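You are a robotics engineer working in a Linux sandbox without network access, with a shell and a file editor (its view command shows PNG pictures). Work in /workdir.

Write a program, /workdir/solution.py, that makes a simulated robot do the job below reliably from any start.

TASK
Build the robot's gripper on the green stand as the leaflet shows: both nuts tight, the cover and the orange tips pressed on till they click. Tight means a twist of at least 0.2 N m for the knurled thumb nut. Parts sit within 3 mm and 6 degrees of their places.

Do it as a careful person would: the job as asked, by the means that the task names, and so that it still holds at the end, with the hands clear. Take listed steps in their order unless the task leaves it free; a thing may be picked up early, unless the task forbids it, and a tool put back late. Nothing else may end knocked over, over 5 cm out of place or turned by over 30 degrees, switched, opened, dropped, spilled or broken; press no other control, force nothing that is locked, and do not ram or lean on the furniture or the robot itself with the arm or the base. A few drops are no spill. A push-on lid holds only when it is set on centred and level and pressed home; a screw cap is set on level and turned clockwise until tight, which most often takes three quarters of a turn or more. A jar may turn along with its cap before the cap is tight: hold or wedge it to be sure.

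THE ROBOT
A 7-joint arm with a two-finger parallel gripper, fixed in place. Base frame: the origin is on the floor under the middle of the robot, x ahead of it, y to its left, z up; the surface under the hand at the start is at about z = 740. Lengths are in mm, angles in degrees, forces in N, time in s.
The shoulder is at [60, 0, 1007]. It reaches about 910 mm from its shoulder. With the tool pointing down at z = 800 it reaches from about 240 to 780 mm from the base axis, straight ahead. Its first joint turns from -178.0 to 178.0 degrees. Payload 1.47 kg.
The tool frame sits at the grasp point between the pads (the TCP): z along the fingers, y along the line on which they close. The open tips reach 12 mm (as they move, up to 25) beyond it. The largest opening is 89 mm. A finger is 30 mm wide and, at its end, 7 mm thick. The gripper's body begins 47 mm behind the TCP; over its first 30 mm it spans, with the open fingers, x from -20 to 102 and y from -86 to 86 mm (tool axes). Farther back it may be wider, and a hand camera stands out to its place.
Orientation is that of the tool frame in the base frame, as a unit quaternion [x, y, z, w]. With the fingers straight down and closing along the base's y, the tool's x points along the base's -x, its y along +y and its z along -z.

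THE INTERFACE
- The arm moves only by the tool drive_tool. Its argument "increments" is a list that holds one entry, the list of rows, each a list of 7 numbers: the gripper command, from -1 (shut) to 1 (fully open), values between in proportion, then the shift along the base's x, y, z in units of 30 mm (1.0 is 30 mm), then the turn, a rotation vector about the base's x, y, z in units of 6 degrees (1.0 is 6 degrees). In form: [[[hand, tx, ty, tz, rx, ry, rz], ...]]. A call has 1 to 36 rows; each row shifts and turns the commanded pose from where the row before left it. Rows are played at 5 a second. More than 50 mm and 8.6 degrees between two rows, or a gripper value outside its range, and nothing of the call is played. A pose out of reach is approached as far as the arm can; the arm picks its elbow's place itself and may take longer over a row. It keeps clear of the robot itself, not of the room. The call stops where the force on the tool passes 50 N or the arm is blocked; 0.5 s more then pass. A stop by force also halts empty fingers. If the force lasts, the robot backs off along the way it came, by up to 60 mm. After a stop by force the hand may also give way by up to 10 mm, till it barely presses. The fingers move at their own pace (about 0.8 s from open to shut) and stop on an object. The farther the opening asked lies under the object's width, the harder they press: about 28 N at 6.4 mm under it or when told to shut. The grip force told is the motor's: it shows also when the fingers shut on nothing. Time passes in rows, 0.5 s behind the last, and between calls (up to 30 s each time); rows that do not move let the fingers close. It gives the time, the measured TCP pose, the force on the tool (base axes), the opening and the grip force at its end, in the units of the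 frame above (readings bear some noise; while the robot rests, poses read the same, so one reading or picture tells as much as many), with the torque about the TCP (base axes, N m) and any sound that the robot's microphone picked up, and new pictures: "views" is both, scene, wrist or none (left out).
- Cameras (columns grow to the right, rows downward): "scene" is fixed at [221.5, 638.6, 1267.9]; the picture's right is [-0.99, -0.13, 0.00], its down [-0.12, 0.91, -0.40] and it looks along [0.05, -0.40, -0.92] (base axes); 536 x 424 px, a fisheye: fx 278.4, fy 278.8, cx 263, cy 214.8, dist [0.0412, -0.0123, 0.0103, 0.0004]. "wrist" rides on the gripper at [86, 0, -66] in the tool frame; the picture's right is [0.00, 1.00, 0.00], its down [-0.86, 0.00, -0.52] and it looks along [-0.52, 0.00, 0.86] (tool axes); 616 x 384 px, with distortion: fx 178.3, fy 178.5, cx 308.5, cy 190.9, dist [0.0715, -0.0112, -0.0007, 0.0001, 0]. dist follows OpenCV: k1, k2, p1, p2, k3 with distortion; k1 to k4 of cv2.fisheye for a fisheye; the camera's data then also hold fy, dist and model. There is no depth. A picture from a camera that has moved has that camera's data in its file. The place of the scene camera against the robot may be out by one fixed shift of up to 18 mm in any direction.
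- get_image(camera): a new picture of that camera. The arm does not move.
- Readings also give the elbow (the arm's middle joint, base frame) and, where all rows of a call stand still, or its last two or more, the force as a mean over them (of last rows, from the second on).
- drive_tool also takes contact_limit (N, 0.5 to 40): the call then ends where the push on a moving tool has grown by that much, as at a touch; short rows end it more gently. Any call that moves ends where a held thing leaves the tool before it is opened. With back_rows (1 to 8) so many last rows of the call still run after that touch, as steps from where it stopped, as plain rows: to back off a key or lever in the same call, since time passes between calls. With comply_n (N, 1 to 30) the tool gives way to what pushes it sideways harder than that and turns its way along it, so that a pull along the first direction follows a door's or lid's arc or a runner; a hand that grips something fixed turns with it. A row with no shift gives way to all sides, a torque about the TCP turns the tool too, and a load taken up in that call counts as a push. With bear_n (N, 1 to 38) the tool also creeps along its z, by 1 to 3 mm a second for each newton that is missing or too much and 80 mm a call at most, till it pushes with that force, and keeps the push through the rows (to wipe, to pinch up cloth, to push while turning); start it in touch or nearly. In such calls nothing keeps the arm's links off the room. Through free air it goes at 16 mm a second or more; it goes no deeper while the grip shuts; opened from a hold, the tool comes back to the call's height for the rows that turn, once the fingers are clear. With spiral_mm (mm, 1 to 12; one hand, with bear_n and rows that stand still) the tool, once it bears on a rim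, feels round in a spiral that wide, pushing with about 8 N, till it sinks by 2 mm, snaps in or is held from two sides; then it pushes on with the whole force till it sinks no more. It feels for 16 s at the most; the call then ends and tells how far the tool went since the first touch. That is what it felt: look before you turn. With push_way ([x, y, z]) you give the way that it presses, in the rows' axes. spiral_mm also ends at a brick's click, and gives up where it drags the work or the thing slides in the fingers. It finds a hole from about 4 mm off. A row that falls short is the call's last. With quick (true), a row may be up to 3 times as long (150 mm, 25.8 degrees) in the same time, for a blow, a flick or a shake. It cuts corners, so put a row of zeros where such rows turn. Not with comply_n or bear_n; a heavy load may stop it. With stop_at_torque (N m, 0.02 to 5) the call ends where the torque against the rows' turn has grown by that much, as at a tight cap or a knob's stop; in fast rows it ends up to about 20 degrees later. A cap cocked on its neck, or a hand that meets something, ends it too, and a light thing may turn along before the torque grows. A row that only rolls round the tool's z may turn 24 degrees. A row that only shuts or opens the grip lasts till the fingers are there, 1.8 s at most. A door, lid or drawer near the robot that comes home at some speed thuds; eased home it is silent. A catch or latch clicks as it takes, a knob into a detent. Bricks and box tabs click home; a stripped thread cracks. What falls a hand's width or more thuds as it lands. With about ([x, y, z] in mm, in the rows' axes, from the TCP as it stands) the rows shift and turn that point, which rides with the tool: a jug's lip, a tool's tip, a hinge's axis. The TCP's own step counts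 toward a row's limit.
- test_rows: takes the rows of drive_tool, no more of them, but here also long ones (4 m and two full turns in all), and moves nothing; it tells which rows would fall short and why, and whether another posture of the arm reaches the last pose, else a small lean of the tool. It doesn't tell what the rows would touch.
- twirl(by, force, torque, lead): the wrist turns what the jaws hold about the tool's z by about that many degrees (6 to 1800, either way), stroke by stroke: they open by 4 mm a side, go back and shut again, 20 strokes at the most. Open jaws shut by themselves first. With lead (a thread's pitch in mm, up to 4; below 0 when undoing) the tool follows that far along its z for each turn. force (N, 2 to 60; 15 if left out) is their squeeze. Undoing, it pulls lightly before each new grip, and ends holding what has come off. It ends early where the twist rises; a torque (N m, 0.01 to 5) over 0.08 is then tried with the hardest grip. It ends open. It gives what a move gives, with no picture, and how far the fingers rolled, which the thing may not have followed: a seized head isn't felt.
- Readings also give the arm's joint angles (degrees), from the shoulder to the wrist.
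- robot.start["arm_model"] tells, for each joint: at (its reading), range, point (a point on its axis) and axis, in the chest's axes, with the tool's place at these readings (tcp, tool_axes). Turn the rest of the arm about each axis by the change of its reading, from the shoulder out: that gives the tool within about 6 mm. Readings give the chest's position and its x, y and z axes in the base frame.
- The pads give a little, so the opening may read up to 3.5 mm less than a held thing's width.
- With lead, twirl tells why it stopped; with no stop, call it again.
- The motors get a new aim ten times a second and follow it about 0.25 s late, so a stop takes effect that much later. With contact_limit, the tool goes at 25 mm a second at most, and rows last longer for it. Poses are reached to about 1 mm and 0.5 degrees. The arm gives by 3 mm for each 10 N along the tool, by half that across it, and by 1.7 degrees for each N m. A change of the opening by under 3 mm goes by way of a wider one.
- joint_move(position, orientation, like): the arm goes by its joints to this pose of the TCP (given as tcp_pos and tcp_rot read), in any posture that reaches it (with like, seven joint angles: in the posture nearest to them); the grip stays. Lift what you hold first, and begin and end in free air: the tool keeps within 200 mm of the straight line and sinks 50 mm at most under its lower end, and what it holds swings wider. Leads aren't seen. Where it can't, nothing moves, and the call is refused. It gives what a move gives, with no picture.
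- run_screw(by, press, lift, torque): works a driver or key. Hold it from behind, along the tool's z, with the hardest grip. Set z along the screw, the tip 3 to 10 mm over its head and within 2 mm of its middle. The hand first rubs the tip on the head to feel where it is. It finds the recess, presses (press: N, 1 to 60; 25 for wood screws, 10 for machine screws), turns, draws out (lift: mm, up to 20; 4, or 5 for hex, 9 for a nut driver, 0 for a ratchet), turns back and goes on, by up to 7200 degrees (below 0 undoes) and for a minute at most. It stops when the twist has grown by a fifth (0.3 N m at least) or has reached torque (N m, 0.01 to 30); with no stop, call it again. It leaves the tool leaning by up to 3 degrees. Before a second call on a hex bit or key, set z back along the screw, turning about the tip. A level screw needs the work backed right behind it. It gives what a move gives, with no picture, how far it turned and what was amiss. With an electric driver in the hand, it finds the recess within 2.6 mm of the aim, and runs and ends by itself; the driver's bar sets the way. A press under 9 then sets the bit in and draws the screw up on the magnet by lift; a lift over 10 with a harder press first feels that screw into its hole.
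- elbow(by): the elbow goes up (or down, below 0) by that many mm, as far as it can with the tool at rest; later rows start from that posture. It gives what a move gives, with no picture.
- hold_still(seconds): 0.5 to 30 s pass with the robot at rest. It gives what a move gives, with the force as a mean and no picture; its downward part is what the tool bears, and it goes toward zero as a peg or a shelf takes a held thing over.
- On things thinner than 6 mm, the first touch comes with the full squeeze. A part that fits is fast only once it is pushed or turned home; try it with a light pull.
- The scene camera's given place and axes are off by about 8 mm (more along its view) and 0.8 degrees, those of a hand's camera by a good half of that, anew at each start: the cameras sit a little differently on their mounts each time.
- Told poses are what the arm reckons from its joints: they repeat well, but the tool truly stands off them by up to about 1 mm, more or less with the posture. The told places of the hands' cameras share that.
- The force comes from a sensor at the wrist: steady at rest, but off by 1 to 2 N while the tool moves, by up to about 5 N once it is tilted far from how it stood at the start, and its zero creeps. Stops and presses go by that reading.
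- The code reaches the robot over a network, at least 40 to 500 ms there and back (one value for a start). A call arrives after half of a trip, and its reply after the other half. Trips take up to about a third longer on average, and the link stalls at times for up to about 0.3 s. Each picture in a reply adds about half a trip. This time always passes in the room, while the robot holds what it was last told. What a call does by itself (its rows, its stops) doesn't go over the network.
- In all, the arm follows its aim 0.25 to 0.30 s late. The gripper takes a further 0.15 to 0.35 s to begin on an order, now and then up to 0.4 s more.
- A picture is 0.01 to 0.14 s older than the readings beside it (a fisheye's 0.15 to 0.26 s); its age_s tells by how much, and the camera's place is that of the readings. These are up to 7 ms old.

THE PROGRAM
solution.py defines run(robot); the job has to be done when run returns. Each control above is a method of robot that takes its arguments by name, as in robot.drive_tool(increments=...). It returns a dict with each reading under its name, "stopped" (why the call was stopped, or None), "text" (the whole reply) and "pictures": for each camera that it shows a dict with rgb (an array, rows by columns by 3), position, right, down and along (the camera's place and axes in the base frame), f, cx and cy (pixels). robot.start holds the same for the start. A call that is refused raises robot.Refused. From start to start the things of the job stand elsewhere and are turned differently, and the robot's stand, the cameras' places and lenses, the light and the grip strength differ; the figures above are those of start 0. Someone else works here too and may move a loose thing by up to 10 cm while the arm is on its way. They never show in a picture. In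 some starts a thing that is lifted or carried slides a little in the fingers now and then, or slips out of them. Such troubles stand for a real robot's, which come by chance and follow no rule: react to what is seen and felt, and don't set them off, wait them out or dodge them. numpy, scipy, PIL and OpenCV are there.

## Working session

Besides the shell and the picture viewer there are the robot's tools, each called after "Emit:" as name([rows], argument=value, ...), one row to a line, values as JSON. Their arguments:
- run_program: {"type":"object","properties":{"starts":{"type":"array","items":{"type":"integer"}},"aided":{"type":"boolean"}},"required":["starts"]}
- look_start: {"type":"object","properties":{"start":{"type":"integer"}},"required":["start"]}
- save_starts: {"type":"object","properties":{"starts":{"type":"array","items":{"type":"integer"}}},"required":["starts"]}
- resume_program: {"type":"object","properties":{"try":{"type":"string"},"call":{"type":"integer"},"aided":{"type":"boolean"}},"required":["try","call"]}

Start 0 reads:
time: 0.0
tcp_pos: [452.0, 68.8, 999.8]
tcp_rot: [0.0, 1.0, 0.0, 0.0]
wrist_force: [0.0, 0.0, 0.0]
ft_torque: [0.0, 0.0, 0.0]
grip_width: 88.8
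finger_force: 0.0
joint angles: [88.4, -40.9, -61.9, 124.6, -36.0, 80.0, -139.1]
elbow: [101.1, -175.0, 1244.9]
chest position: [-0.1, 0.1, 1007.0]
chest axes: [[1.0, -0.0002, 0.0], [0.0002, 1.0, 0.0], [0.0, 0.0, 1.0]]
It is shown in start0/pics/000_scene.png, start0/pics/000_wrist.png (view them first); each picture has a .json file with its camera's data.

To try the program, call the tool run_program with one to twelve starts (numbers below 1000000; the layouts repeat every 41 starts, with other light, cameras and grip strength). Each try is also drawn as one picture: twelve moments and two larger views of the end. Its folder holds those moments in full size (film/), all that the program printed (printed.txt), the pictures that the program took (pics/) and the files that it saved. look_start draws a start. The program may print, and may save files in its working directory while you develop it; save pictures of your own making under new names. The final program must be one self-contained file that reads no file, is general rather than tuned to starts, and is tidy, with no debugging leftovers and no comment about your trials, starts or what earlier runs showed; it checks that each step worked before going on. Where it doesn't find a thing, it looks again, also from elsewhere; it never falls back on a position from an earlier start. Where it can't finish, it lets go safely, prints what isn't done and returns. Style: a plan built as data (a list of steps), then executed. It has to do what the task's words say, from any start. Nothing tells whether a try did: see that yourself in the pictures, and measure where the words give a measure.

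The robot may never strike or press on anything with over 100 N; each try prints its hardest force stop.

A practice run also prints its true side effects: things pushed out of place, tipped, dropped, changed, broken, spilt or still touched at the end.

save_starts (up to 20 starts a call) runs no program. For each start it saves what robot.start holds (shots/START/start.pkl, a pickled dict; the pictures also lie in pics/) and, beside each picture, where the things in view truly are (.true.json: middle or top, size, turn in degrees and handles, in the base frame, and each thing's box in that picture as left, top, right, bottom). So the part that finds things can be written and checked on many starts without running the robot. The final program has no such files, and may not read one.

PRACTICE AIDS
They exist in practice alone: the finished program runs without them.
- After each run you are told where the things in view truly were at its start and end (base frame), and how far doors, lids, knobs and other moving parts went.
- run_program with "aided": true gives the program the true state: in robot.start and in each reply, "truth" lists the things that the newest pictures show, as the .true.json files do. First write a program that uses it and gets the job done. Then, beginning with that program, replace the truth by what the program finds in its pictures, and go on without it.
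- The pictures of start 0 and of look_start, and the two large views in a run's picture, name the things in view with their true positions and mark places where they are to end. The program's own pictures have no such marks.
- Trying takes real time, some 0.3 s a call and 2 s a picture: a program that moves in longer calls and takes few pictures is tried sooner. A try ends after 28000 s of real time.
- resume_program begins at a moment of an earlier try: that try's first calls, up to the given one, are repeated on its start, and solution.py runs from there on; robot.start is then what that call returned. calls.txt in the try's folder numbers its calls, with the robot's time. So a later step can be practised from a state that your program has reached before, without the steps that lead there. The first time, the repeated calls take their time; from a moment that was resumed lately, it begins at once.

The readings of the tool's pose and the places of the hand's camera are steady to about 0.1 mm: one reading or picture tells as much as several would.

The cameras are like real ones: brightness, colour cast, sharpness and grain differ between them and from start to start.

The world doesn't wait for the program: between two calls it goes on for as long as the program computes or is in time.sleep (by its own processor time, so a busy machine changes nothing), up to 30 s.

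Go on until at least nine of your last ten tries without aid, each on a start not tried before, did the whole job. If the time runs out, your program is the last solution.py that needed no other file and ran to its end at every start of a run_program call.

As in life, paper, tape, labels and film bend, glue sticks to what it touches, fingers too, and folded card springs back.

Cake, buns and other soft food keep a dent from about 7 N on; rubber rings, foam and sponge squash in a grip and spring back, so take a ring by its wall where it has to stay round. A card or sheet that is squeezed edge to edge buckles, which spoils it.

```bash
cd /workdir; ls -laR . | head -60; cat start0/pics/*.json; nproc; free -g; python3 -c "import cv2, scipy, numpy; print(cv2.__version__, scipy.__version__, numpy.__version__)"; python3 --version; pip list 2>/dev/null
```

```text
.:
total 16
drwxr-xr-x  4 agent agent 4096 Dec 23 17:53 .
drwxr-xr-x 22 root  root  4096 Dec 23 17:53 ..
drwxr-xr-x  2 agent agent 4096 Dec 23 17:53 pics
drwxr-xr-x  3 agent agent 4096 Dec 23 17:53 start0

./pics:
total 8
drwxr-xr-x 2 agent agent 4096 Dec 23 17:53 .
drwxr-xr-x 4 agent agent 4096 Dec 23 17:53 ..

./start0:
total 12
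drwxr-xr-x 3 agent agent 4096 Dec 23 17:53 .
drwxr-xr-x 4 agent agent 4096 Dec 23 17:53 ..
drwxr-xr-x 2 agent agent 4096 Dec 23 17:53 pics

./start0/pics:
total 756
drwxr-xr-x 2 agent agent   4096 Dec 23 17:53 .
drwxr-xr-x 3 agent agent   4096 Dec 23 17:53 ..
-rw-r--r-- 1 agent agent    272 Jan  1  1970 000_scene.json
-rw-r--r-- 1 agent agent 388496 Jan  1  1970 000_scene.png
-rw-r--r-- 1 agent agent    270 Jan  1  1970 000_wrist.json
-rw-r--r-- 1 agent agent 367455 Jan  1  1970 000_wrist.png
{"position": [221.5, 638.6, 1267.9], "right": [-0.9916, -0.1292, 0.0], "down": [-0.1182, 0.9074, -0.4032], "along": [0.0521, -0.3998, -0.9151], "f": 278.4, "cx": 263.0, "cy": 214.8, "fy": 278.8, "dist": [0.0412, -0.0123, 0.0103, 0.0004], "model": "fisheye", "age_s": 0.19}{"position": [365.0, 68.6, 1066.4], "right": [0.0002, 1.0, -0.0003], "down": [0.8551, -0.0, 0.5184], "along": [0.5184, -0.0003, -0.8551], "f": 178.3, "cx": 308.5, "cy": 190.9, "fy": 178.5, "dist": [0.0715, -0.0112, -0.0007, 0.0001, 0], "model": "radial", "age_s": 0.031}2
               total        used        free      shared  buff/cache   available
Mem:               3           0           3           0           0           3
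Swap:              0           0           0
4.12.0 1.16.1 2.3.5
Python 3.13.15
```

View /workdir/start0/pics/000_scene.png

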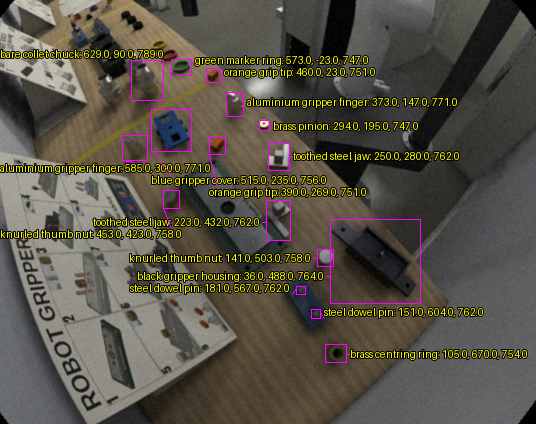

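View /workdir/start0/pics/000_wrist.png

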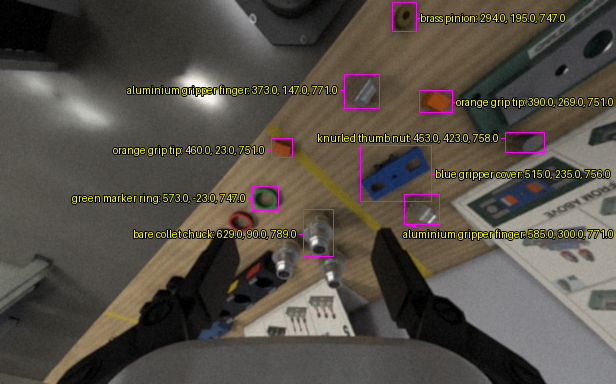

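Emit:
save_starts(starts=[0,1,2,3,4,5,6,7,8,9,10,11,12,13,14,15,16,17,18,19])

```text
shots/0: start.pkl, pics/000_scene.true.json, pics/000_wrist.true.json
shots/1: start.pkl, pics/000_scene.true.json, pics/000_wrist.true.json
shots/2: start.pkl, pics/000_scene.true.json, pics/000_wrist.true.json
shots/3: start.pkl, pics/000_scene.true.json, pics/000_wrist.true.json
shots/4: start.pkl, pics/000_scene.true.json, pics/000_wrist.true.json
shots/5: start.pkl, pics/000_scene.true.json, pics/000_wrist.true.json
shots/6: start.pkl, pics/000_scene.true.json, pics/000_wrist.true.json
shots/7: start.pkl, pics/000_scene.true.json, pics/000_wrist.true.json
shots/8: start.pkl, pics/000_scene.true.json, pics/000_wrist.true.json
shots/9: start.pkl, pics/000_scene.true.json, pics/000_wrist.true.json
shots/10: start.pkl, pics/000_scene.true.json, pics/000_wrist.true.json
shots/11: start.pkl, pics/000_scene.true.json, pics/000_wrist.true.json
shots/12: start.pkl, pics/000_scene.true.json, pics/000_wrist.true.json
shots/13: start.pkl, pics/000_scene.true.json, pics/000_wrist.true.json
shots/14: start.pkl, pics/000_scene.true.json, pics/000_wrist.true.json
shots/15: start.pkl, pics/000_scene.true.json, pics/000_wrist.true.json
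shots/16: start.pkl, pics/000_scene.true.json, pics/000_wrist.true.json
shots/17: start.pkl, pics/000_scene.true.json, pics/000_wrist.true.json
shots/18: start.pkl, pics/000_scene.true.json, pics/000_wrist.true.json
shots/19: start.pkl, pics/000_scene.true.json, pics/000_wrist.true.json
```

Emit:
look_start(start=1)

```text
time: 0.0
tcp_pos: [259.0, 414.2, 1101.9]
tcp_rot: [0.0, 1.0, 0.0, 0.001]
wrist_force: [0.0, 0.0, 0.0]
ft_torque: [0.0, 0.0, 0.0]
grip_width: 88.7
finger_force: 0.0
joint angles: [63.7, -3.4, 0.6, 98.6, 0.0, 84.7, -115.6]
elbow: [75.0, 31.9, 1303.0]
chest position: [-0.0, 0.0, 1006.9]
chest axes: [[1.0, -0.0002, 0.0], [0.0002, 1.0, 0.0], [0.0, 0.0, 1.0]]
pictures: runs/002_start1/pics/000_scene.png, runs/002_start1/pics/000_wrist.png
```

```bash
cd /workdir; ls -R shots/0 runs; cat shots/0/pics/000_scene.true.json; echo; cat shots/0/pics/000_wrist.true.json; python3 -c "
import pickle
d=pickle.load(open('shots/0/start.pkl','rb'))
for k,v in d.items():
    if k!='pictures': print(k,v)
    else:
        for c,p in v.items(): print(c,{a:(b if a!='rgb' else b.shape) for a,b in p.items()})
"
```

```text
runs:
002_start1

runs/002_start1:
pics

runs/002_start1/pics:
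000_scene.json
000_scene.png
000_wrist.json
000_wrist.png

shots/0:
pics
start.pkl

shots/0/pics:
000_scene.json
000_scene.png
000_scene.true.json
000_wrist.json
000_wrist.png
000_wrist.true.json
{"time_s": 0.0, "things": [{"name": "brass centring ring", "centre": [105.0, 670.0, 754.0], "size": [28.0, 28.0, 28.0], "yaw": -58.0, "tilt": 0, "foot_top_z": [740.0, 768.0], "box": [325, 344, 346, 362]}, {"name": "steel dowel pin", "centre": [151.0, 604.0, 762.0], "size": [12.0, 12.0, 34.0], "yaw": 39.0, "tilt": 0, "foot_top_z": [745.0, 779.0], "box": [311, 309, 320, 318]}, {"name": "steel dowel pin", "centre": [181.0, 567.0, 762.0], "size": [12.0, 12.0, 34.0], "yaw": 39.0, "tilt": 0, "foot_top_z": [745.0, 779.0], "box": [296, 286, 305, 294]}, {"name": "black gripper housing", "centre": [36.0, 488.0, 764.0], "size": [200.0, 56.0, 47.0], "yaw": -36.0, "tilt": 0, "foot_top_z": [740.0, 787.0], "box": [330, 219, 420, 303]}, {"name": "brass pinion", "centre": [294.0, 195.0, 747.0], "size": [20.0, 20.0, 13.0], "yaw": -171.0, "tilt": 0, "foot_top_z": [740.0, 753.0], "box": [259, 120, 269, 130]}, {"name": "toothed steel jaw", "centre": [223.0, 432.0, 762.0], "size": [62.0, 43.0, 44.0], "yaw": 134.0, "tilt": 0, "foot_top_z": [740.0, 783.0], "box": [266, 200, 290, 240]}, {"name": "aluminium gripper finger", "centre": [373.0, 147.0, 771.0], "size": [26.0, 30.0, 62.0], "yaw": 57.0, "tilt": 0, "foot_top_z": [740.0, 802.0], "box": [226, 92, 243, 116]}, {"name": "toothed steel jaw", "centre": [250.0, 280.0, 762.0], "size": [62.0, 43.0, 44.0], "yaw": -87.0, "tilt": 0, "foot_top_z": [740.0, 783.0], "box": [268, 143, 289, 170]}, {"name": "aluminium gripper finger", "centre": [585.0, 300.0, 771.0], "size": [26.0, 30.0, 62.0], "yaw": 70.0, "tilt": 0, "foot_top_z": [740.0, 802.0], "box": [122, 135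, 147, 160]}, {"name": "blue gripper cover", "centre": [515.0, 235.0, 756.0], "size": [114.0, 56.0, 8.0], "yaw": -51.0, "tilt": 0, "foot_top_z": [752.0, 760.0], "box": [151, 109, 191, 151]}, {"name": "knurled thumb nut", "centre": [141.0, 503.0, 758.0], "size": [26.0, 25.0, 36.0], "yaw": -176.0, "tilt": 0, "foot_top_z": [740.0, 776.0], "box": [317, 249, 333, 266]}, {"name": "orange grip tip", "centre": [390.0, 269.0, 751.0], "size": [18.0, 30.0, 22.0], "yaw": -23.0, "tilt": 0, "foot_top_z": [740.0, 762.0], "box": [209, 136, 225, 154]}, {"name": "knurled thumb nut", "centre": [453.0, 423.0, 758.0], "size": [26.0, 25.0, 36.0], "yaw": -22.0, "tilt": 0, "foot_top_z": [740.0, 776.0], "box": [163, 190, 179, 208]}, {"name": "orange grip tip", "centre": [460.0, 23.0, 751.0], "size": [18.0, 30.0, 22.0], "yaw": 159.0, "tilt": 0, "foot_top_z": [740.0, 762.0], "box": [206, 68, 220, 82]}, {"name": "bare collet chuck", "centre": [629.0, 90.0, 789.0], "size": [63.0, 53.0, 98.0], "yaw": -52.0, "tilt": 0, "foot_top_z": [740.0, 838.0], "box": [131, 60, 163, 100]}, {"name": "green marker ring", "centre": [573.0, -23.0, 747.0], "size": [53.0, 53.0, 14.0], "yaw": 45.0, "tilt": 0, "foot_top_z": [740.0, 754.0], "box": [171, 59, 191, 75]}]}
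{"time_s": 0.0, "things": [{"name": "brass centring ring", "centre": [105.0, 670.0, 754.0], "size": [28.0, 28.0, 28.0], "yaw": -58.0, "tilt": 0, "foot_top_z": [740.0, 768.0]}, {"name": "steel dowel pin", "centre": [151.0, 604.0, 762.0], "size": [12.0, 12.0, 34.0], "yaw": 39.0, "tilt": 0, "foot_top_z": [745.0, 779.0]}, {"name": "steel dowel pin", "centre": [181.0, 567.0, 762.0], "size": [12.0, 12.0, 34.0], "yaw": 39.0, "tilt": 0, "foot_top_z": [745.0, 779.0]}, {"name": "black gripper housing", "centre": [36.0, 488.0, 764.0], "size": [200.0, 56.0, 47.0], "yaw": -36.0, "tilt": 0, "foot_top_z": [740.0, 787.0]}, {"name": "brass pinion", "centre": [294.0, 195.0, 747.0], "size": [20.0, 20.0, 13.0], "yaw": -171.0, "tilt": 0, "foot_top_z": [740.0, 753.0], "box": [392, 2, 416, 31]}, {"name": "toothed steel jaw", "centre": [223.0, 432.0, 762.0], "size": [62.0, 43.0, 44.0], "yaw": 134.0, "tilt": 0, "foot_top_z": [740.0, 783.0]}, {"name": "aluminium gripper finger", "centre": [373.0, 147.0, 771.0], "size": [26.0, 30.0, 62.0], "yaw": 57.0, "tilt": 0, "foot_top_z": [740.0, 802.0], "box": [344, 74, 379, 108]}, {"name": "toothed steel jaw", "centre": [250.0, 280.0, 762.0], "size": [62.0, 43.0, 44.0], "yaw": -87.0, "tilt": 0, "foot_top_z": [740.0, 783.0]}, {"name": "aluminium gripper finger", "centre": [585.0, 300.0, 771.0], "size": [26.0, 30.0, 62.0], "yaw": 70.0, "tilt": 0, "foot_top_z": [740.0, 802.0], "box": [404, 194, 439, 224]}, {"name": "blue gripper cover", "centre": [515.0, 235.0, 756.0], "size": [114.0, 56.0, 8.0], "yaw": -51.0, "tilt": 0, "foot_top_z": [752.0, 760.0], "box": [360, 145, 431, 201]}, {"name": "knurled thumb nut", "centre": [141.0, 503.0, 758.0], "size": [26.0, 25.0, 36.0], "yaw": -176.0, "tilt": 0, "foot_top_z": [740.0, 776.0]}, {"name": "orange grip tip", "centre":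 [390.0, 269.0, 751.0], "size": [18.0, 30.0, 22.0], "yaw": -23.0, "tilt": 0, "foot_top_z": [740.0, 762.0], "box": [419, 90, 452, 112]}, {"name": "knurled thumb nut", "centre": [453.0, 423.0, 758.0], "size": [26.0, 25.0, 36.0], "yaw": -22.0, "tilt": 0, "foot_top_z": [740.0, 776.0], "box": [505, 132, 544, 152]}, {"name": "orange grip tip", "centre": [460.0, 23.0, 751.0], "size": [18.0, 30.0, 22.0], "yaw": 159.0, "tilt": 0, "foot_top_z": [740.0, 762.0], "box": [271, 138, 292, 157]}, {"name": "bare collet chuck", "centre": [629.0, 90.0, 789.0], "size": [63.0, 53.0, 98.0], "yaw": -52.0, "tilt": 0, "foot_top_z": [740.0, 838.0], "box": [303, 209, 333, 256]}, {"name": "green marker ring", "centre": [573.0, -23.0, 747.0], "size": [53.0, 53.0, 14.0], "yaw": 45.0, "tilt": 0, "foot_top_z": [740.0, 754.0], "box": [252, 186, 278, 210]}]}stopped None
text time: 0.0
tcp_pos: [452.0, 68.8, 999.8]
tcp_rot: [0.0, 1.0, 0.0, 0.0]
wrist_force: [0.0, 0.0, 0.0]
ft_torque: [0.0, 0.0, 0.0]
grip_width: 88.8
finger_force: 0.0
joint angles: [88.4, -40.9, -61.9, 124.6, -36.0, 80.0, -139.1]
elbow: [101.1, -175.0, 1244.9]
chest position: [-0.1, 0.1, 1007.0]
chest axes: [[1.0, -0.0002, 0.0], [0.0002, 1.0, 0.0], [0.0, 0.0, 1.0]]
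time 0.0
tcp_pos [452.0, 68.8, 999.8]
tcp_rot [0.0, 1.0, 0.0, 0.0]
wrist_force [0.0, 0.0, 0.0]
ft_torque [0.0, 0.0, 0.0]
grip_width 88.8
finger_force 0.0
joint angles [88.4, -40.9, -61.9, 124.6, -36.0, 80.0, -139.1]
elbow [101.1, -175.0, 1244.9]
chest position [-0.1, 0.1, 1007.0]
chest axes [[1.0, -0.0002, 0.0], [0.0002, 1.0, 0.0], [0.0, 0.0, 1.0]]
scene {'position': array([ 221.5,  638.6, 1267.9]), 'right': array([-0.9916, -0.1292,  0.    ]), 'down': array([-0.1182,  0.9074, -0.4032]), 'along': array([ 0.0521, -0.3998, -0.9151]), 'f': 278.4, 'cx': 263.0, 'cy': 214.8, 'fy': 278.8, 'dist': array([ 0.0412, -0.0123,  0.0103,  0.0004]), 'model': 'fisheye', 'age_s': 0.19, 'rgb': (424, 536, 3)}
wrist {'position': array([ 365. ,   68.6, 1066.4]), 'right': array([ 2.e-04,  1.e+00, -3.e-04]), 'down': array([ 0.8551, -0.    ,  0.5184]), 'along': array([ 5.184e-01, -3.000e-04, -8.551e-01]), 'f': 178.3, 'cx': 308.5, 'cy': 190.9, 'fy': 178.5, 'dist': array([ 0.0715, -0.0112, -0.0007,  0.0001,  0.    ]), 'model': 'radial', 'age_s': 0.031, 'rgb': (384, 616, 3)}
arm_model {'at': [88.42, -40.95, -61.88, 124.58, -36.0, 79.95, -139.06], 'range': [[-175.0, 175.0], [-116.0, 118.0], [-175.0, 175.0], [-3.0, 181.0], [-175.0, 175.0], [-95.0, 178.0], [-175.0, 175.0]], 'point': [[60.0, 0.0, 0.0], [60.0, 0.0, 0.0], [54.7, -191.9, 221.3], [101.5, -174.5, 237.5], [394.4, 19.1, 239.6], [394.4, 19.1, 239.6], [451.9, 68.8, 142.6]], 'axis': [[0.0, 0.0, 1.0], [-0.9996, 0.0275, 0.0], [-0.018, -0.6551, 0.7553], [-0.4529, 0.6789, 0.578], [0.7441, 0.6449, -0.1744], [-0.655, 0.7556, -0.001], [0.0007, -0.0008, -1.0]], 'slides': [False, False, False, False, False, False, False], 'tcp': [452.0, 68.7, -7.2], 'tool_axes': [[-1.0, 0.0003, -0.0007], [0.0003, 1.0, -0.0008], [0.0007, -0.0008, -1.0]]}
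```

View /workdir/runs/002_start1/pics/000_scene.png

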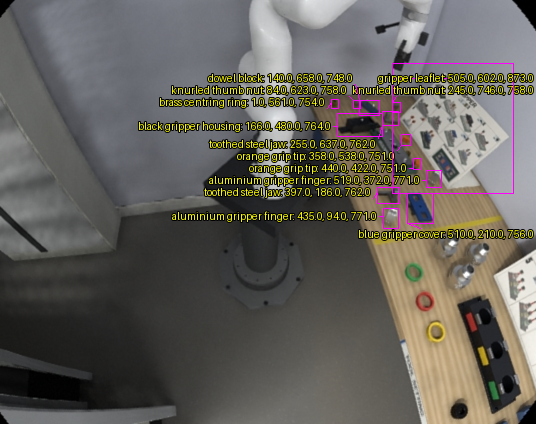

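View /workdir/runs/002_start1/pics/000_wrist.png

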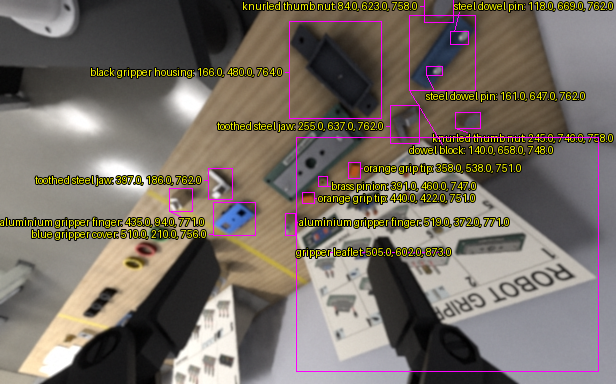

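```bash
cd /workdir; mkdir -p tmp; cat > tmp/mont.py <<'E'
import pickle, numpy as np, cv2, sys
def load(s): return pickle.load(open(f'shots/{s}/start.pkl','rb'))
for cam in ('scene','wrist'):
    for g in range(2):
        ims=[load(s)['pictures'][cam]['rgb'] for s in range(g*9,g*9+9)]
        print([i.shape for i in ims])
        H=max(i.shape[0] for i in ims); W=max(i.shape[1] for i in ims)
        M=np.zeros((3*H,3*W,3),np.uint8)
        for k,i in enumerate(ims):
            i=i.copy(); cv2.putText(i,str(g*9+k),(5,20),0,0.7,(255,255,0),2)
            M[k//3*H:k//3*H+i.shape[0],k%3*W:k%3*W+i.shape[1]]=i
        cv2.imwrite(f'tmp/m_{cam}{g}.png',M[:,:,::-1])
for s in range(20):
    d=load(s)
    print(s,d['tcp_pos'],d['tcp_rot'],d['chest position'],d['joint angles'],d['pictures']['scene']['position'],d['pictures']['wrist']['f'],d['pictures']['wrist']['cx'],d['pictures']['wrist']['cy'],d['pictures']['wrist']['dist'], d['pictures']['wrist']['position']-np.array(d['tcp_pos']))
E
python3 tmp/mont.py
```

```text
[(424, 536, 3), (424, 536, 3), (424, 536, 3), (424, 536, 3), (424, 536, 3), (424, 536, 3), (424, 536, 3), (424, 536, 3), (424, 536, 3)]
[(424, 536, 3), (424, 536, 3), (424, 536, 3), (424, 536, 3), (424, 536, 3), (424, 536, 3), (424, 536, 3), (424, 536, 3), (424, 536, 3)]
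[(384, 616, 3), (384, 616, 3), (384, 616, 3), (384, 616, 3), (384, 616, 3), (384, 616, 3), (384, 616, 3), (384, 616, 3), (384, 616, 3)]
[(384, 616, 3), (384, 616, 3), (384, 616, 3), (384, 616, 3), (384, 616, 3), (384, 616, 3), (384, 616, 3), (384, 616, 3), (384, 616, 3)]
0 [452.0, 68.8, 999.8] [0.0, 1.0, 0.0, 0.0] [-0.1, 0.1, 1007.0] [88.4, -40.9, -61.9, 124.6, -36.0, 80.0, -139.1] [ 221.5  638.6 1267.9] 178.3 308.5 190.9 [ 0.0715 -0.0112 -0.0007  0.0001  0.    ] [-87.   -0.2  66.6]
1 [259.0, 414.2, 1101.9] [0.0, 1.0, 0.0, 0.001] [-0.0, 0.0, 1006.9] [63.7, -3.4, 0.6, 98.6, 0.0, 84.7, -115.6] [ 389.9 -486.8 1430.8] 178.3 308.5 190.9 [ 0.0715 -0.0112 -0.0007  0.0001  0.    ] [-87.    0.5  66.3]
2 [348.9, 341.5, 1010.4] [0.0, 1.0, 0.0, 0.0] [0.0, -0.1, 1007.0] [49.0, -5.7, 0.8, 116.1, 0.0, 69.6, -130.3] [ 387.2 -630.7 1277.3] 178.3 308.5 190.9 [ 0.0715 -0.0112 -0.0007  0.0001  0.    ] [-85.7   0.   66.4]
3 [98.0, -351.5, 1103.3] [0.0, 1.0, 0.0, 0.0] [-0.0, -0.1, 1006.9] [-81.8, -23.6, -1.6, 117.6, -0.6, 86.1, 96.8] [ 386.5 -631.5 1437.1] 178.3 308.5 190.9 [ 0.0715 -0.0112 -0.0007  0.0001  0.    ] [-86.4  -0.7  66.3]
4 [333.6, 373.4, 1057.2] [0.0, 1.0, 0.0, 0.0] [-0.0, 0.0, 1007.2] [52.8, -3.3, 1.0, 105.8, 0.1, 77.5, -126.3] [ 235.4 -477.5 1445.9] 178.3 308.5 190.9 [ 0.0715 -0.0112 -0.0007  0.0001  0.    ] [-86.1   0.   66.6]
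5 [332.6, 134.1, 1049.5] [0.0, 1.0, 0.0, -0.001] [0.1, 0.0, 1006.8] [61.1, -39.2, -25.1, 133.7, -15.7, 83.0, -136.9] [ 417.8 -637.5 1435.6] 178.3 308.5 190.9 [ 0.0715 -0.0112 -0.0007  0.0001  0.    ] [-86.4   0.7  66.7]
6 [426.8, 128.4, 1023.5] [0.001, 1.0, 0.0, 0.0] [0.0, -0.1, 1007.2] [91.6, -37.7, -56.2, 123.4, -30.9, 81.2, -133.0] [ 214.8  496.6 1266.1] 178.3 308.5 190.9 [ 0.0715 -0.0112 -0.0007  0.0001  0.    ] [-86.4  -0.5  66.7]
7 [410.9, 341.0, 1072.7] [0.0, 1.0, 0.0, 0.0] [-0.0, 0.1, 1006.9] [42.5, 2.0, 1.7, 97.2, 0.0, 80.8, -135.8] [ 222.7  623.9 1283. ] 178.3 308.5 190.9 [ 0.0715 -0.0112 -0.0007  0.0001  0.    ] [-87.1  -0.5  66.1]
8 [243.9, 275.1, 997.9] [0.0, 1.0, 0.0, 0.0] [0.1, -0.1, 1007.0] [56.3, -28.4, 0.0, 138.5, 0.0, 69.9, -123.8] [ 223.3 -471.8 1291.1] 178.3 308.5 190.9 [ 0.0715 -0.0112 -0.0007  0.0001  0.    ] [-86.1  -0.5  66.5]
9 [448.8, 111.0, 1005.8] [0.0, 1.0, 0.0, 0.0] [-0.0, -0.2, 1006.9] [92.5, -36.5, -61.6, 123.0, -32.3, 78.4, -136.3] [ 227.3  507.2 1427.4] 178.3 308.5 190.9 [ 0.0715 -0.0112 -0.0007  0.0001  0.    ] [-86.6  -0.3  66.7]
10 [391.8, 246.4, 1057.8] [0.001, 1.0, 0.0, 0.0] [-0.0, 0.0, 1007.0] [44.2, -12.9, -6.7, 115.5, -1.6, 77.4, -142.0] [ 234.9 -638.1 1432.8] 178.3 308.5 190.9 [ 0.0715 -0.0112 -0.0007  0.0001  0.    ] [-86.2  -0.3  66.8]
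11 [402.2, 228.9, 1075.5] [0.0, 1.0, 0.0, 0.0] [-0.1, 0.1, 1007.1] [49.0, -13.5, -13.3, 112.9, -3.1, 80.3, -143.4] [ 231.6  625.9 1284. ] 178.3 308.5 190.9 [ 0.0715 -0.0112 -0.0007  0.0001  0.    ] [-87.   -0.1  66.5]
12 [381.8, 87.5, 1101.4] [0.0, 1.0, 0.001, 0.0] [0.0, -0.1, 1006.9] [80.4, -43.5, -41.6, 119.1, -27.2, 95.5, -135.2] [ 381.8 -628.1 1454.2] 178.3 308.5 190.9 [ 0.0715 -0.0112 -0.0007  0.0001  0.    ] [-86.4   0.3  66.6]
13 [184.9, 347.5, 1001.0] [0.0, 1.0, 0.0, 0.0] [-0.1, -0.0, 1007.0] [67.4, -20.7, 2.5, 131.9, 0.9, 68.7, -110.6] [ 390.9  652.8 1267.1] 178.3 308.5 190.9 [ 0.0715 -0.0112 -0.0007  0.0001  0.    ] [-86.4   0.3  66.4]
14 [472.9, 247.7, 1002.6] [0.0, 1.0, 0.0, 0.001] [-0.1, -0.0, 1007.2] [22.3, 1.0, 8.7, 109.9, -0.2, 69.1, -148.9] [ 381.1 -632.9 1441.1] 178.3 308.5 190.9 [ 0.0715 -0.0112 -0.0007  0.0001  0.    ] [-86.   -0.1  66.7]
15 [205.8, 306.4, 1056.8] [0.001, 1.0, 0.0, 0.0] [-0.1, 0.1, 1006.9] [63.2, -27.3, 1.1, 128.1, 0.5, 79.2, -115.8] [ 404.3 -471.9 1451.3] 178.3 308.5 190.9 [ 0.0715 -0.0112 -0.0007  0.0001  0.    ] [-86.9   0.6  66.5]
16 [391.0, 17.3, 1055.8] [0.001, 1.0, 0.0, -0.001] [-0.1, 0.1, 1006.9] [71.4, -48.9, -45.4, 126.8, -32.4, 91.8, -143.2] [ 233.5  492.5 1430. ] 178.3 308.5 190.9 [ 0.0715 -0.0112 -0.0007  0.0001  0.    ] [-86.6  -0.4  66.8]
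17 [380.2, 93.3, 1104.0] [0.0, 1.0, 0.0, 0.0] [-0.1, 0.0, 1006.9] [69.3, -37.1, -35.9, 119.4, -20.7, 92.0, -141.4] [ 231.4 -476.1 1443.5] 178.3 308.5 190.9 [ 0.0715 -0.0112 -0.0007  0.0001  0.    ] [-85.9   0.4  66.6]
18 [190.7, 306.6, 1075.3] [0.0, 1.0, 0.001, 0.001] [0.1, -0.1, 1007.1] [66.5, -28.3, 0.3, 125.8, 0.1, 82.4, -113.2] [ 405.1 -472.4 1299. ] 178.3 308.5 190.9 [ 0.0715 -0.0112 -0.0007  0.0001  0.    ] [-86.1  -0.6  66.6]
19 [280.4, 261.6, 1065.3] [0.0, 1.0, 0.0, 0.0] [0.0, 0.1, 1007.1] [48.8, -26.6, 0.9, 126.1, 0.4, 80.5, -130.5] [ 390.1 -628.5 1278.1] 178.3 308.5 190.9 [ 0.0715 -0.0112 -0.0007  0.0001  0.    ] [-85.9   0.3  66.5]
```

View /workdir/tmp/m_scene0.png

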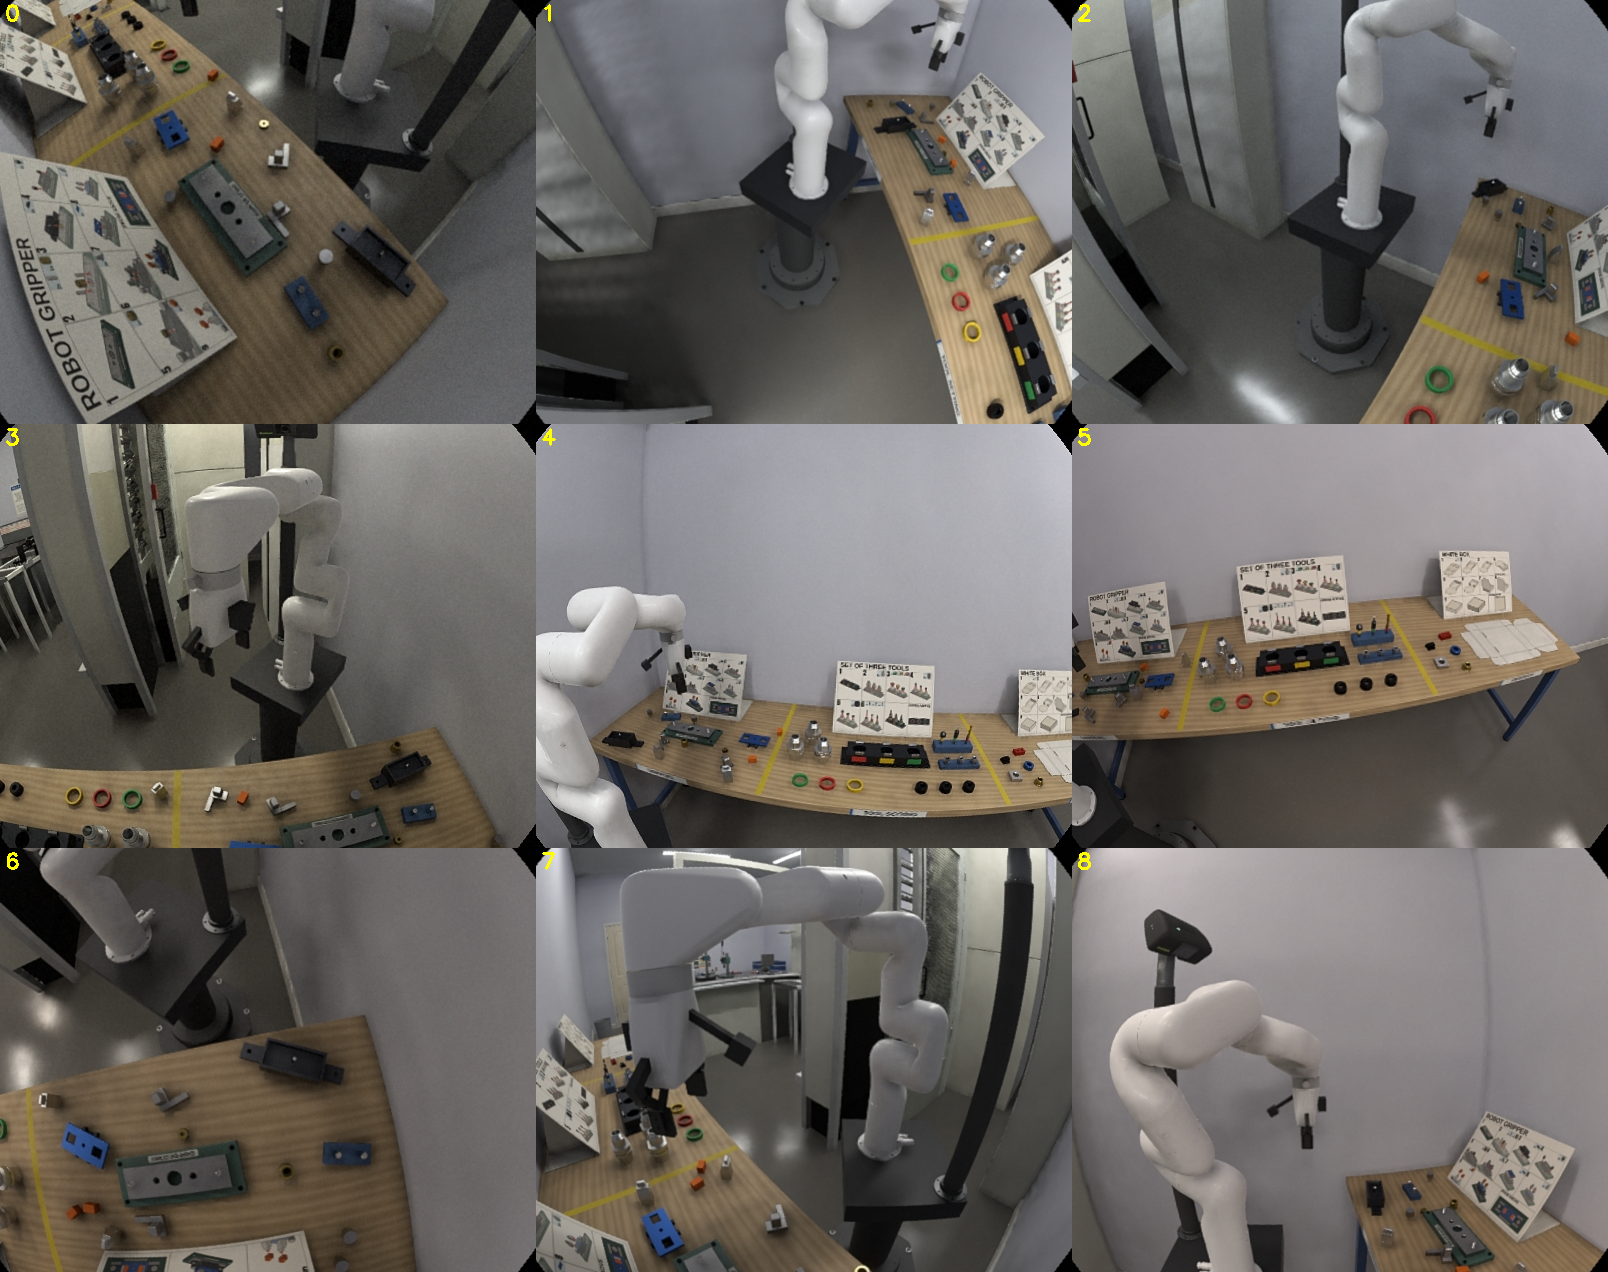

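View /workdir/tmp/m_wrist0.png

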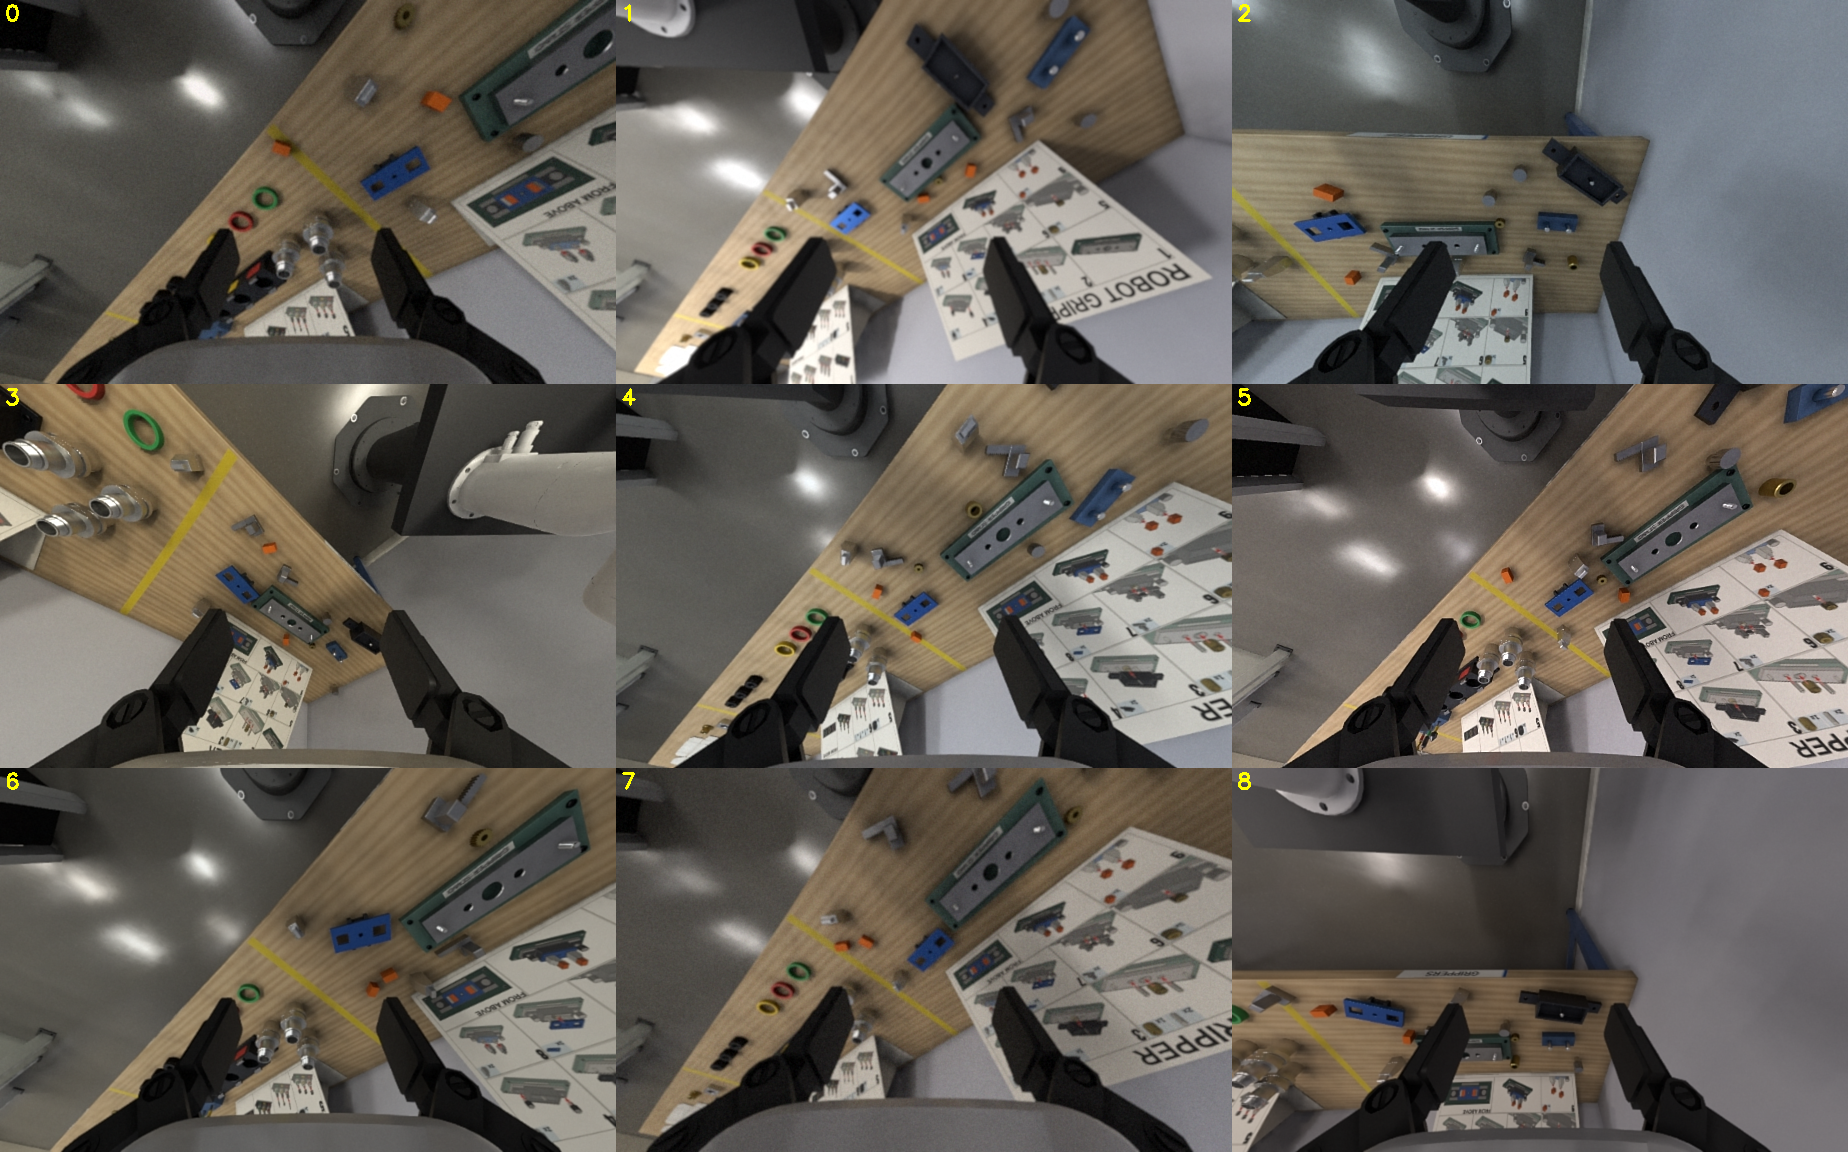

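Emit:
save_starts(starts=[20,21,22,23,24,25,26,27,28,29,30,31,32,33,34,35,36,37,38,39])

```text
shots/20: start.pkl, pics/000_scene.true.json, pics/000_wrist.true.json
shots/21: start.pkl, pics/000_scene.true.json, pics/000_wrist.true.json
shots/22: start.pkl, pics/000_scene.true.json, pics/000_wrist.true.json
shots/23: start.pkl, pics/000_scene.true.json, pics/000_wrist.true.json
shots/24: start.pkl, pics/000_scene.true.json, pics/000_wrist.true.json
shots/25: start.pkl, pics/000_scene.true.json, pics/000_wrist.true.json
shots/26: start.pkl, pics/000_scene.true.json, pics/000_wrist.true.json
shots/27: start.pkl, pics/000_scene.true.json, pics/000_wrist.true.json
shots/28: start.pkl, pics/000_scene.true.json, pics/000_wrist.true.json
shots/29: start.pkl, pics/000_scene.true.json, pics/000_wrist.true.json
shots/30: start.pkl, pics/000_scene.true.json, pics/000_wrist.true.json
shots/31: start.pkl, pics/000_scene.true.json, pics/000_wrist.true.json
shots/32: start.pkl, pics/000_scene.true.json, pics/000_wrist.true.json
shots/33: start.pkl, pics/000_scene.true.json, pics/000_wrist.true.json
shots/34: start.pkl, pics/000_scene.true.json, pics/000_wrist.true.json
shots/35: start.pkl, pics/000_scene.true.json, pics/000_wrist.true.json
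shots/36: start.pkl, pics/000_scene.true.json, pics/000_wrist.true.json
shots/37: start.pkl, pics/000_scene.true.json, pics/000_wrist.true.json
shots/38: start.pkl, pics/000_scene.true.json, pics/000_wrist.true.json
shots/39: start.pkl, pics/000_scene.true.json, pics/000_wrist.true.json
```

```bash
cd /workdir; cat > tmp/tab.py <<'E'
import json, numpy as np, pickle, collections,os
names=collections.defaultdict(list)
for s in range(40):
    if not os.path.exists(f'shots/{s}'): continue
    T=json.load(open(f'shots/{s}/pics/000_scene.true.json'))['things']
    d=pickle.load(open(f'shots/{s}/start.pkl','rb'))
    print(s,len(T),d['tcp_pos'], [ (t['name'][:12],t['centre'][:2],t['yaw']) for t in T if 'leaflet' in t['name'] or 'stand' in t['name'] or 'block' in t['name']])
    for t in T: names[t['name']].append(t)
for n,L in names.items():
    print(n,len(L),set(tuple(t['size']) for t in L),set(tuple(t['foot_top_z']) for t in L), set(k for t in L for k in t))
E
python3 tmp/tab.py
```

```text
0 16 [452.0, 68.8, 999.8] []
1 16 [259.0, 414.2, 1101.9] [('gripper leaf', [505.0, 602.0], -45.0), ('dowel block', [140.0, 658.0], -27.0)]
2 15 [348.9, 341.5, 1010.4] [('dowel block', [535.0, 389.0], -95.0)]
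3 14 [98.0, -351.5, 1103.3] []
4 15 [333.6, 373.4, 1057.2] []
5 16 [332.6, 134.1, 1049.5] []
6 16 [426.8, 128.4, 1023.5] []
7 15 [410.9, 341.0, 1072.7] [('gripper leaf', [526.0, 614.0], -44.0)]
8 15 [243.9, 275.1, 997.9] [('dowel block', [604.0, 327.0], -91.0)]
9 16 [448.8, 111.0, 1005.8] []
10 15 [391.8, 246.4, 1057.8] []
11 15 [402.2, 228.9, 1075.5] []
12 15 [381.8, 87.5, 1101.4] []
13 16 [184.9, 347.5, 1001.0] [('gripper leaf', [469.0, 637.0], -45.0)]
14 16 [472.9, 247.7, 1002.6] [('gripper leaf', [575.0, 602.0], -45.0)]
15 14 [205.8, 306.4, 1056.8] []
16 16 [391.0, 17.3, 1055.8] []
17 14 [380.2, 93.3, 1104.0] []
18 14 [190.7, 306.6, 1075.3] []
19 15 [280.4, 261.6, 1065.3] [('dowel block', [450.0, 261.0], -92.0)]
20 15 [210.3, 323.5, 1032.6] [('dowel block', [537.0, 348.0], -80.0)]
21 16 [432.7, 312.7, 994.0] []
22 16 [184.9, 426.5, 1029.0] [('dowel block', [194.0, 636.0], -45.0), ('gripper leaf', [507.0, 655.0], -45.0)]
23 16 [171.3, 460.2, 1014.8] [('dowel block', [195.0, 525.0], -22.0), ('gripper leaf', [561.0, 530.0], -47.0)]
24 16 [389.6, -43.1, 1098.3] [('gripper leaf', [733.0, 13.0], -91.0)]
25 16 [421.6, 69.7, 1084.7] []
26 13 [18.5, 361.7, 996.7] [('dowel block', [283.0, 568.0], -55.0)]
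27 14 [-27.0, 429.9, 1074.9] []
28 15 [92.6, 486.6, 1035.2] [('dowel block', [201.0, 553.0], -9.0)]
29 16 [460.8, 268.4, 1038.4] []
30 16 [446.7, -66.9, 1053.7] [('gripper leaf', [724.0, 94.0], -88.0)]
31 16 [436.4, 39.4, 1026.1] []
32 16 [154.7, 446.5, 1088.9] [('dowel block', [205.0, 620.0], -54.0), ('gripper leaf', [479.0, 577.0], -45.0)]
33 15 [27.7, 355.9, 1004.0] [('dowel block', [240.0, 613.0], -65.0)]
34 15 [248.5, 275.5, 1025.6] [('dowel block', [433.0, 337.0], -89.0)]
35 15 [-5.4, 462.6, 1036.6] [('dowel block', [202.0, 521.0], -12.0)]
36 16 [124.2, 438.4, 1011.0] [('dowel block', [158.0, 605.0], -9.0), ('gripper leaf', [469.0, 637.0], -45.0)]
37 16 [448.6, 113.4, 1028.1] []
38 16 [407.3, 69.3, 1028.4] []
39 15 [248.2, 357.3, 1055.0] [('dowel block', [558.0, 438.0], -65.0)]
brass centring ring 40 {(28.0, 28.0, 28.0)} {(740.0, 768.0)} {'centre', 'box', 'size', 'yaw', 'name', 'foot_top_z', 'tilt'}
steel dowel pin 66 {(12.0, 12.0, 34.0)} {(745.0, 779.0)} {'centre', 'box', 'size', 'yaw', 'name', 'foot_top_z', 'tilt'}
black gripper housing 40 {(200.0, 56.0, 47.0)} {(740.0, 787.0)} {'centre', 'box', 'size', 'yaw', 'name', 'foot_top_z', 'tilt'}
brass pinion 39 {(20.0, 20.0, 13.0)} {(740.0, 753.0)} {'centre', 'box', 'size', 'yaw', 'name', 'foot_top_z', 'tilt'}
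toothed steel jaw 80 {(62.0, 43.0, 44.0)} {(740.0, 783.0)} {'centre', 'box', 'size', 'yaw', 'name', 'foot_top_z', 'tilt'}
aluminium gripper finger 80 {(26.0, 30.0, 62.0)} {(740.0, 802.0)} {'centre', 'box', 'size', 'yaw', 'name', 'foot_top_z', 'tilt'}
blue gripper cover 40 {(114.0, 56.0, 8.0)} {(752.0, 760.0)} {'centre', 'box', 'size', 'yaw', 'name', 'foot_top_z', 'tilt'}
knurled thumb nut 80 {(26.0, 25.0, 36.0)} {(740.0, 776.0)} {'centre', 'box', 'size', 'yaw', 'name', 'foot_top_z', 'tilt'}
orange grip tip 80 {(18.0, 30.0, 22.0)} {(740.0, 762.0)} {'centre', 'box', 'size', 'yaw', 'name', 'foot_top_z', 'tilt'}
bare collet chuck 14 {(63.0, 53.0, 98.0)} {(740.0, 838.0)} {'centre', 'box', 'size', 'yaw', 'name', 'foot_top_z', 'tilt'}
green marker ring 9 {(53.0, 53.0, 14.0)} {(740.0, 754.0)} {'centre', 'box', 'size', 'yaw', 'name', 'foot_top_z', 'tilt'}
gripper leaflet 10 {(420.0, 193.0, 265.0)} {(740.0, 1005.0)} {'centre', 'box', 'size', 'yaw', 'name', 'foot_top_z', 'tilt'}
dowel block 15 {(90.0, 40.0, 17.0)} {(740.0, 757.0)} {'centre', 'box', 'size', 'yaw', 'name', 'foot_top_z', 'tilt'}
cover rest 19 {(40.0, 70.0, 12.0)} {(740.0, 752.0)} {'centre', 'box', 'size', 'yaw', 'name', 'foot_top_z', 'tilt'}
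red marker ring 1 {(53.0, 53.0, 14.0)} {(740.0, 754.0)} {'centre', 'box', 'size', 'yaw', 'name', 'foot_top_z', 'tilt'}
```

```bash
cd /workdir; cat > tmp/lay.py <<'E'
import json, numpy as np, pickle, cv2
col={'brass centring ring':(0,180,180),'steel dowel pin':(255,255,255),'black gripper housing':(60,60,60),'brass pinion':(0,255,255),'toothed steel jaw':(200,200,200),'aluminium gripper finger':(255,200,200),'blue gripper cover':(255,0,0),'knurled thumb nut':(255,0,255),'orange grip tip':(0,120,255)}
S=0.3
M=np.full((5*360,8*260,3),110,np.uint8)
for s in range(40):
    T=json.load(open(f'shots/{s}/pics/000_scene.true.json'))['things']
    d=pickle.load(open(f'shots/{s}/start.pkl','rb'))
    im=np.full((360,260,3),110,np.uint8)
    P=lambda x,y:(int((x+100)*S),int((800-y)*S))
    cv2.circle(im,P(60,0),6,(0,0,0),-1)
    cv2.drawMarker(im,P(*d['tcp_pos'][:2]),(0,0,255))
    for t in T:
        c=np.array(t['centre'][:2]);a=np.radians(t['yaw']);R=np.array([[np.cos(a),-np.sin(a)],[np.sin(a),np.cos(a)]])
        pts=[P(*(c+R@(np.array(t['size'][:2])/2*k))) for k in ((1,1),(1,-1),(-1,-1),(-1,1))]
        cv2.polylines(im,[np.array(pts)],True,col.get(t['name'],(0,255,0)),1)
    cv2.putText(im,str(s),(5,20),0,0.6,(255,255,0),2); cv2.rectangle(im,(0,0),(259,359),(0,0,0))
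    M[s//8*360:s//8*360+360,s%8*260:s%8*260+260]=im
    r=[np.hypot(t['centre'][0]-60,t['centre'][1]) for t in T if t['name'] in col]
    print(s,round(min(r)),round(max(r)),end=' | ')
cv2.imwrite('tmp/lay.png',M)
E
python3 tmp/lay.py
```

```text
0 305 672 | 1 385 769 | 2 401 752 | 3 411 798 | 4 407 784 | 5 346 725 | 6 398 841 | 7 371 697 | 8 394 755 | 9 369 829 | 10 439 733 | 11 408 722 | 12 344 720 | 13 348 729 | 14 392 754 | 15 458 767 | 16 372 668 | 17 285 610 | 18 308 745 | 19 222 642 | 20 330 753 | 21 432 825 | 22 383 794 | 23 291 718 | 24 280 638 | 25 324 652 | 26 406 754 | 27 440 779 | 28 349 681 | 29 403 800 | 30 273 600 | 31 453 757 | 32 320 810 | 33 440 712 | 34 248 726 | 35 376 704 | 36 352 729 | 37 401 762 | 38 392 818 | 39 317 671 | 
```

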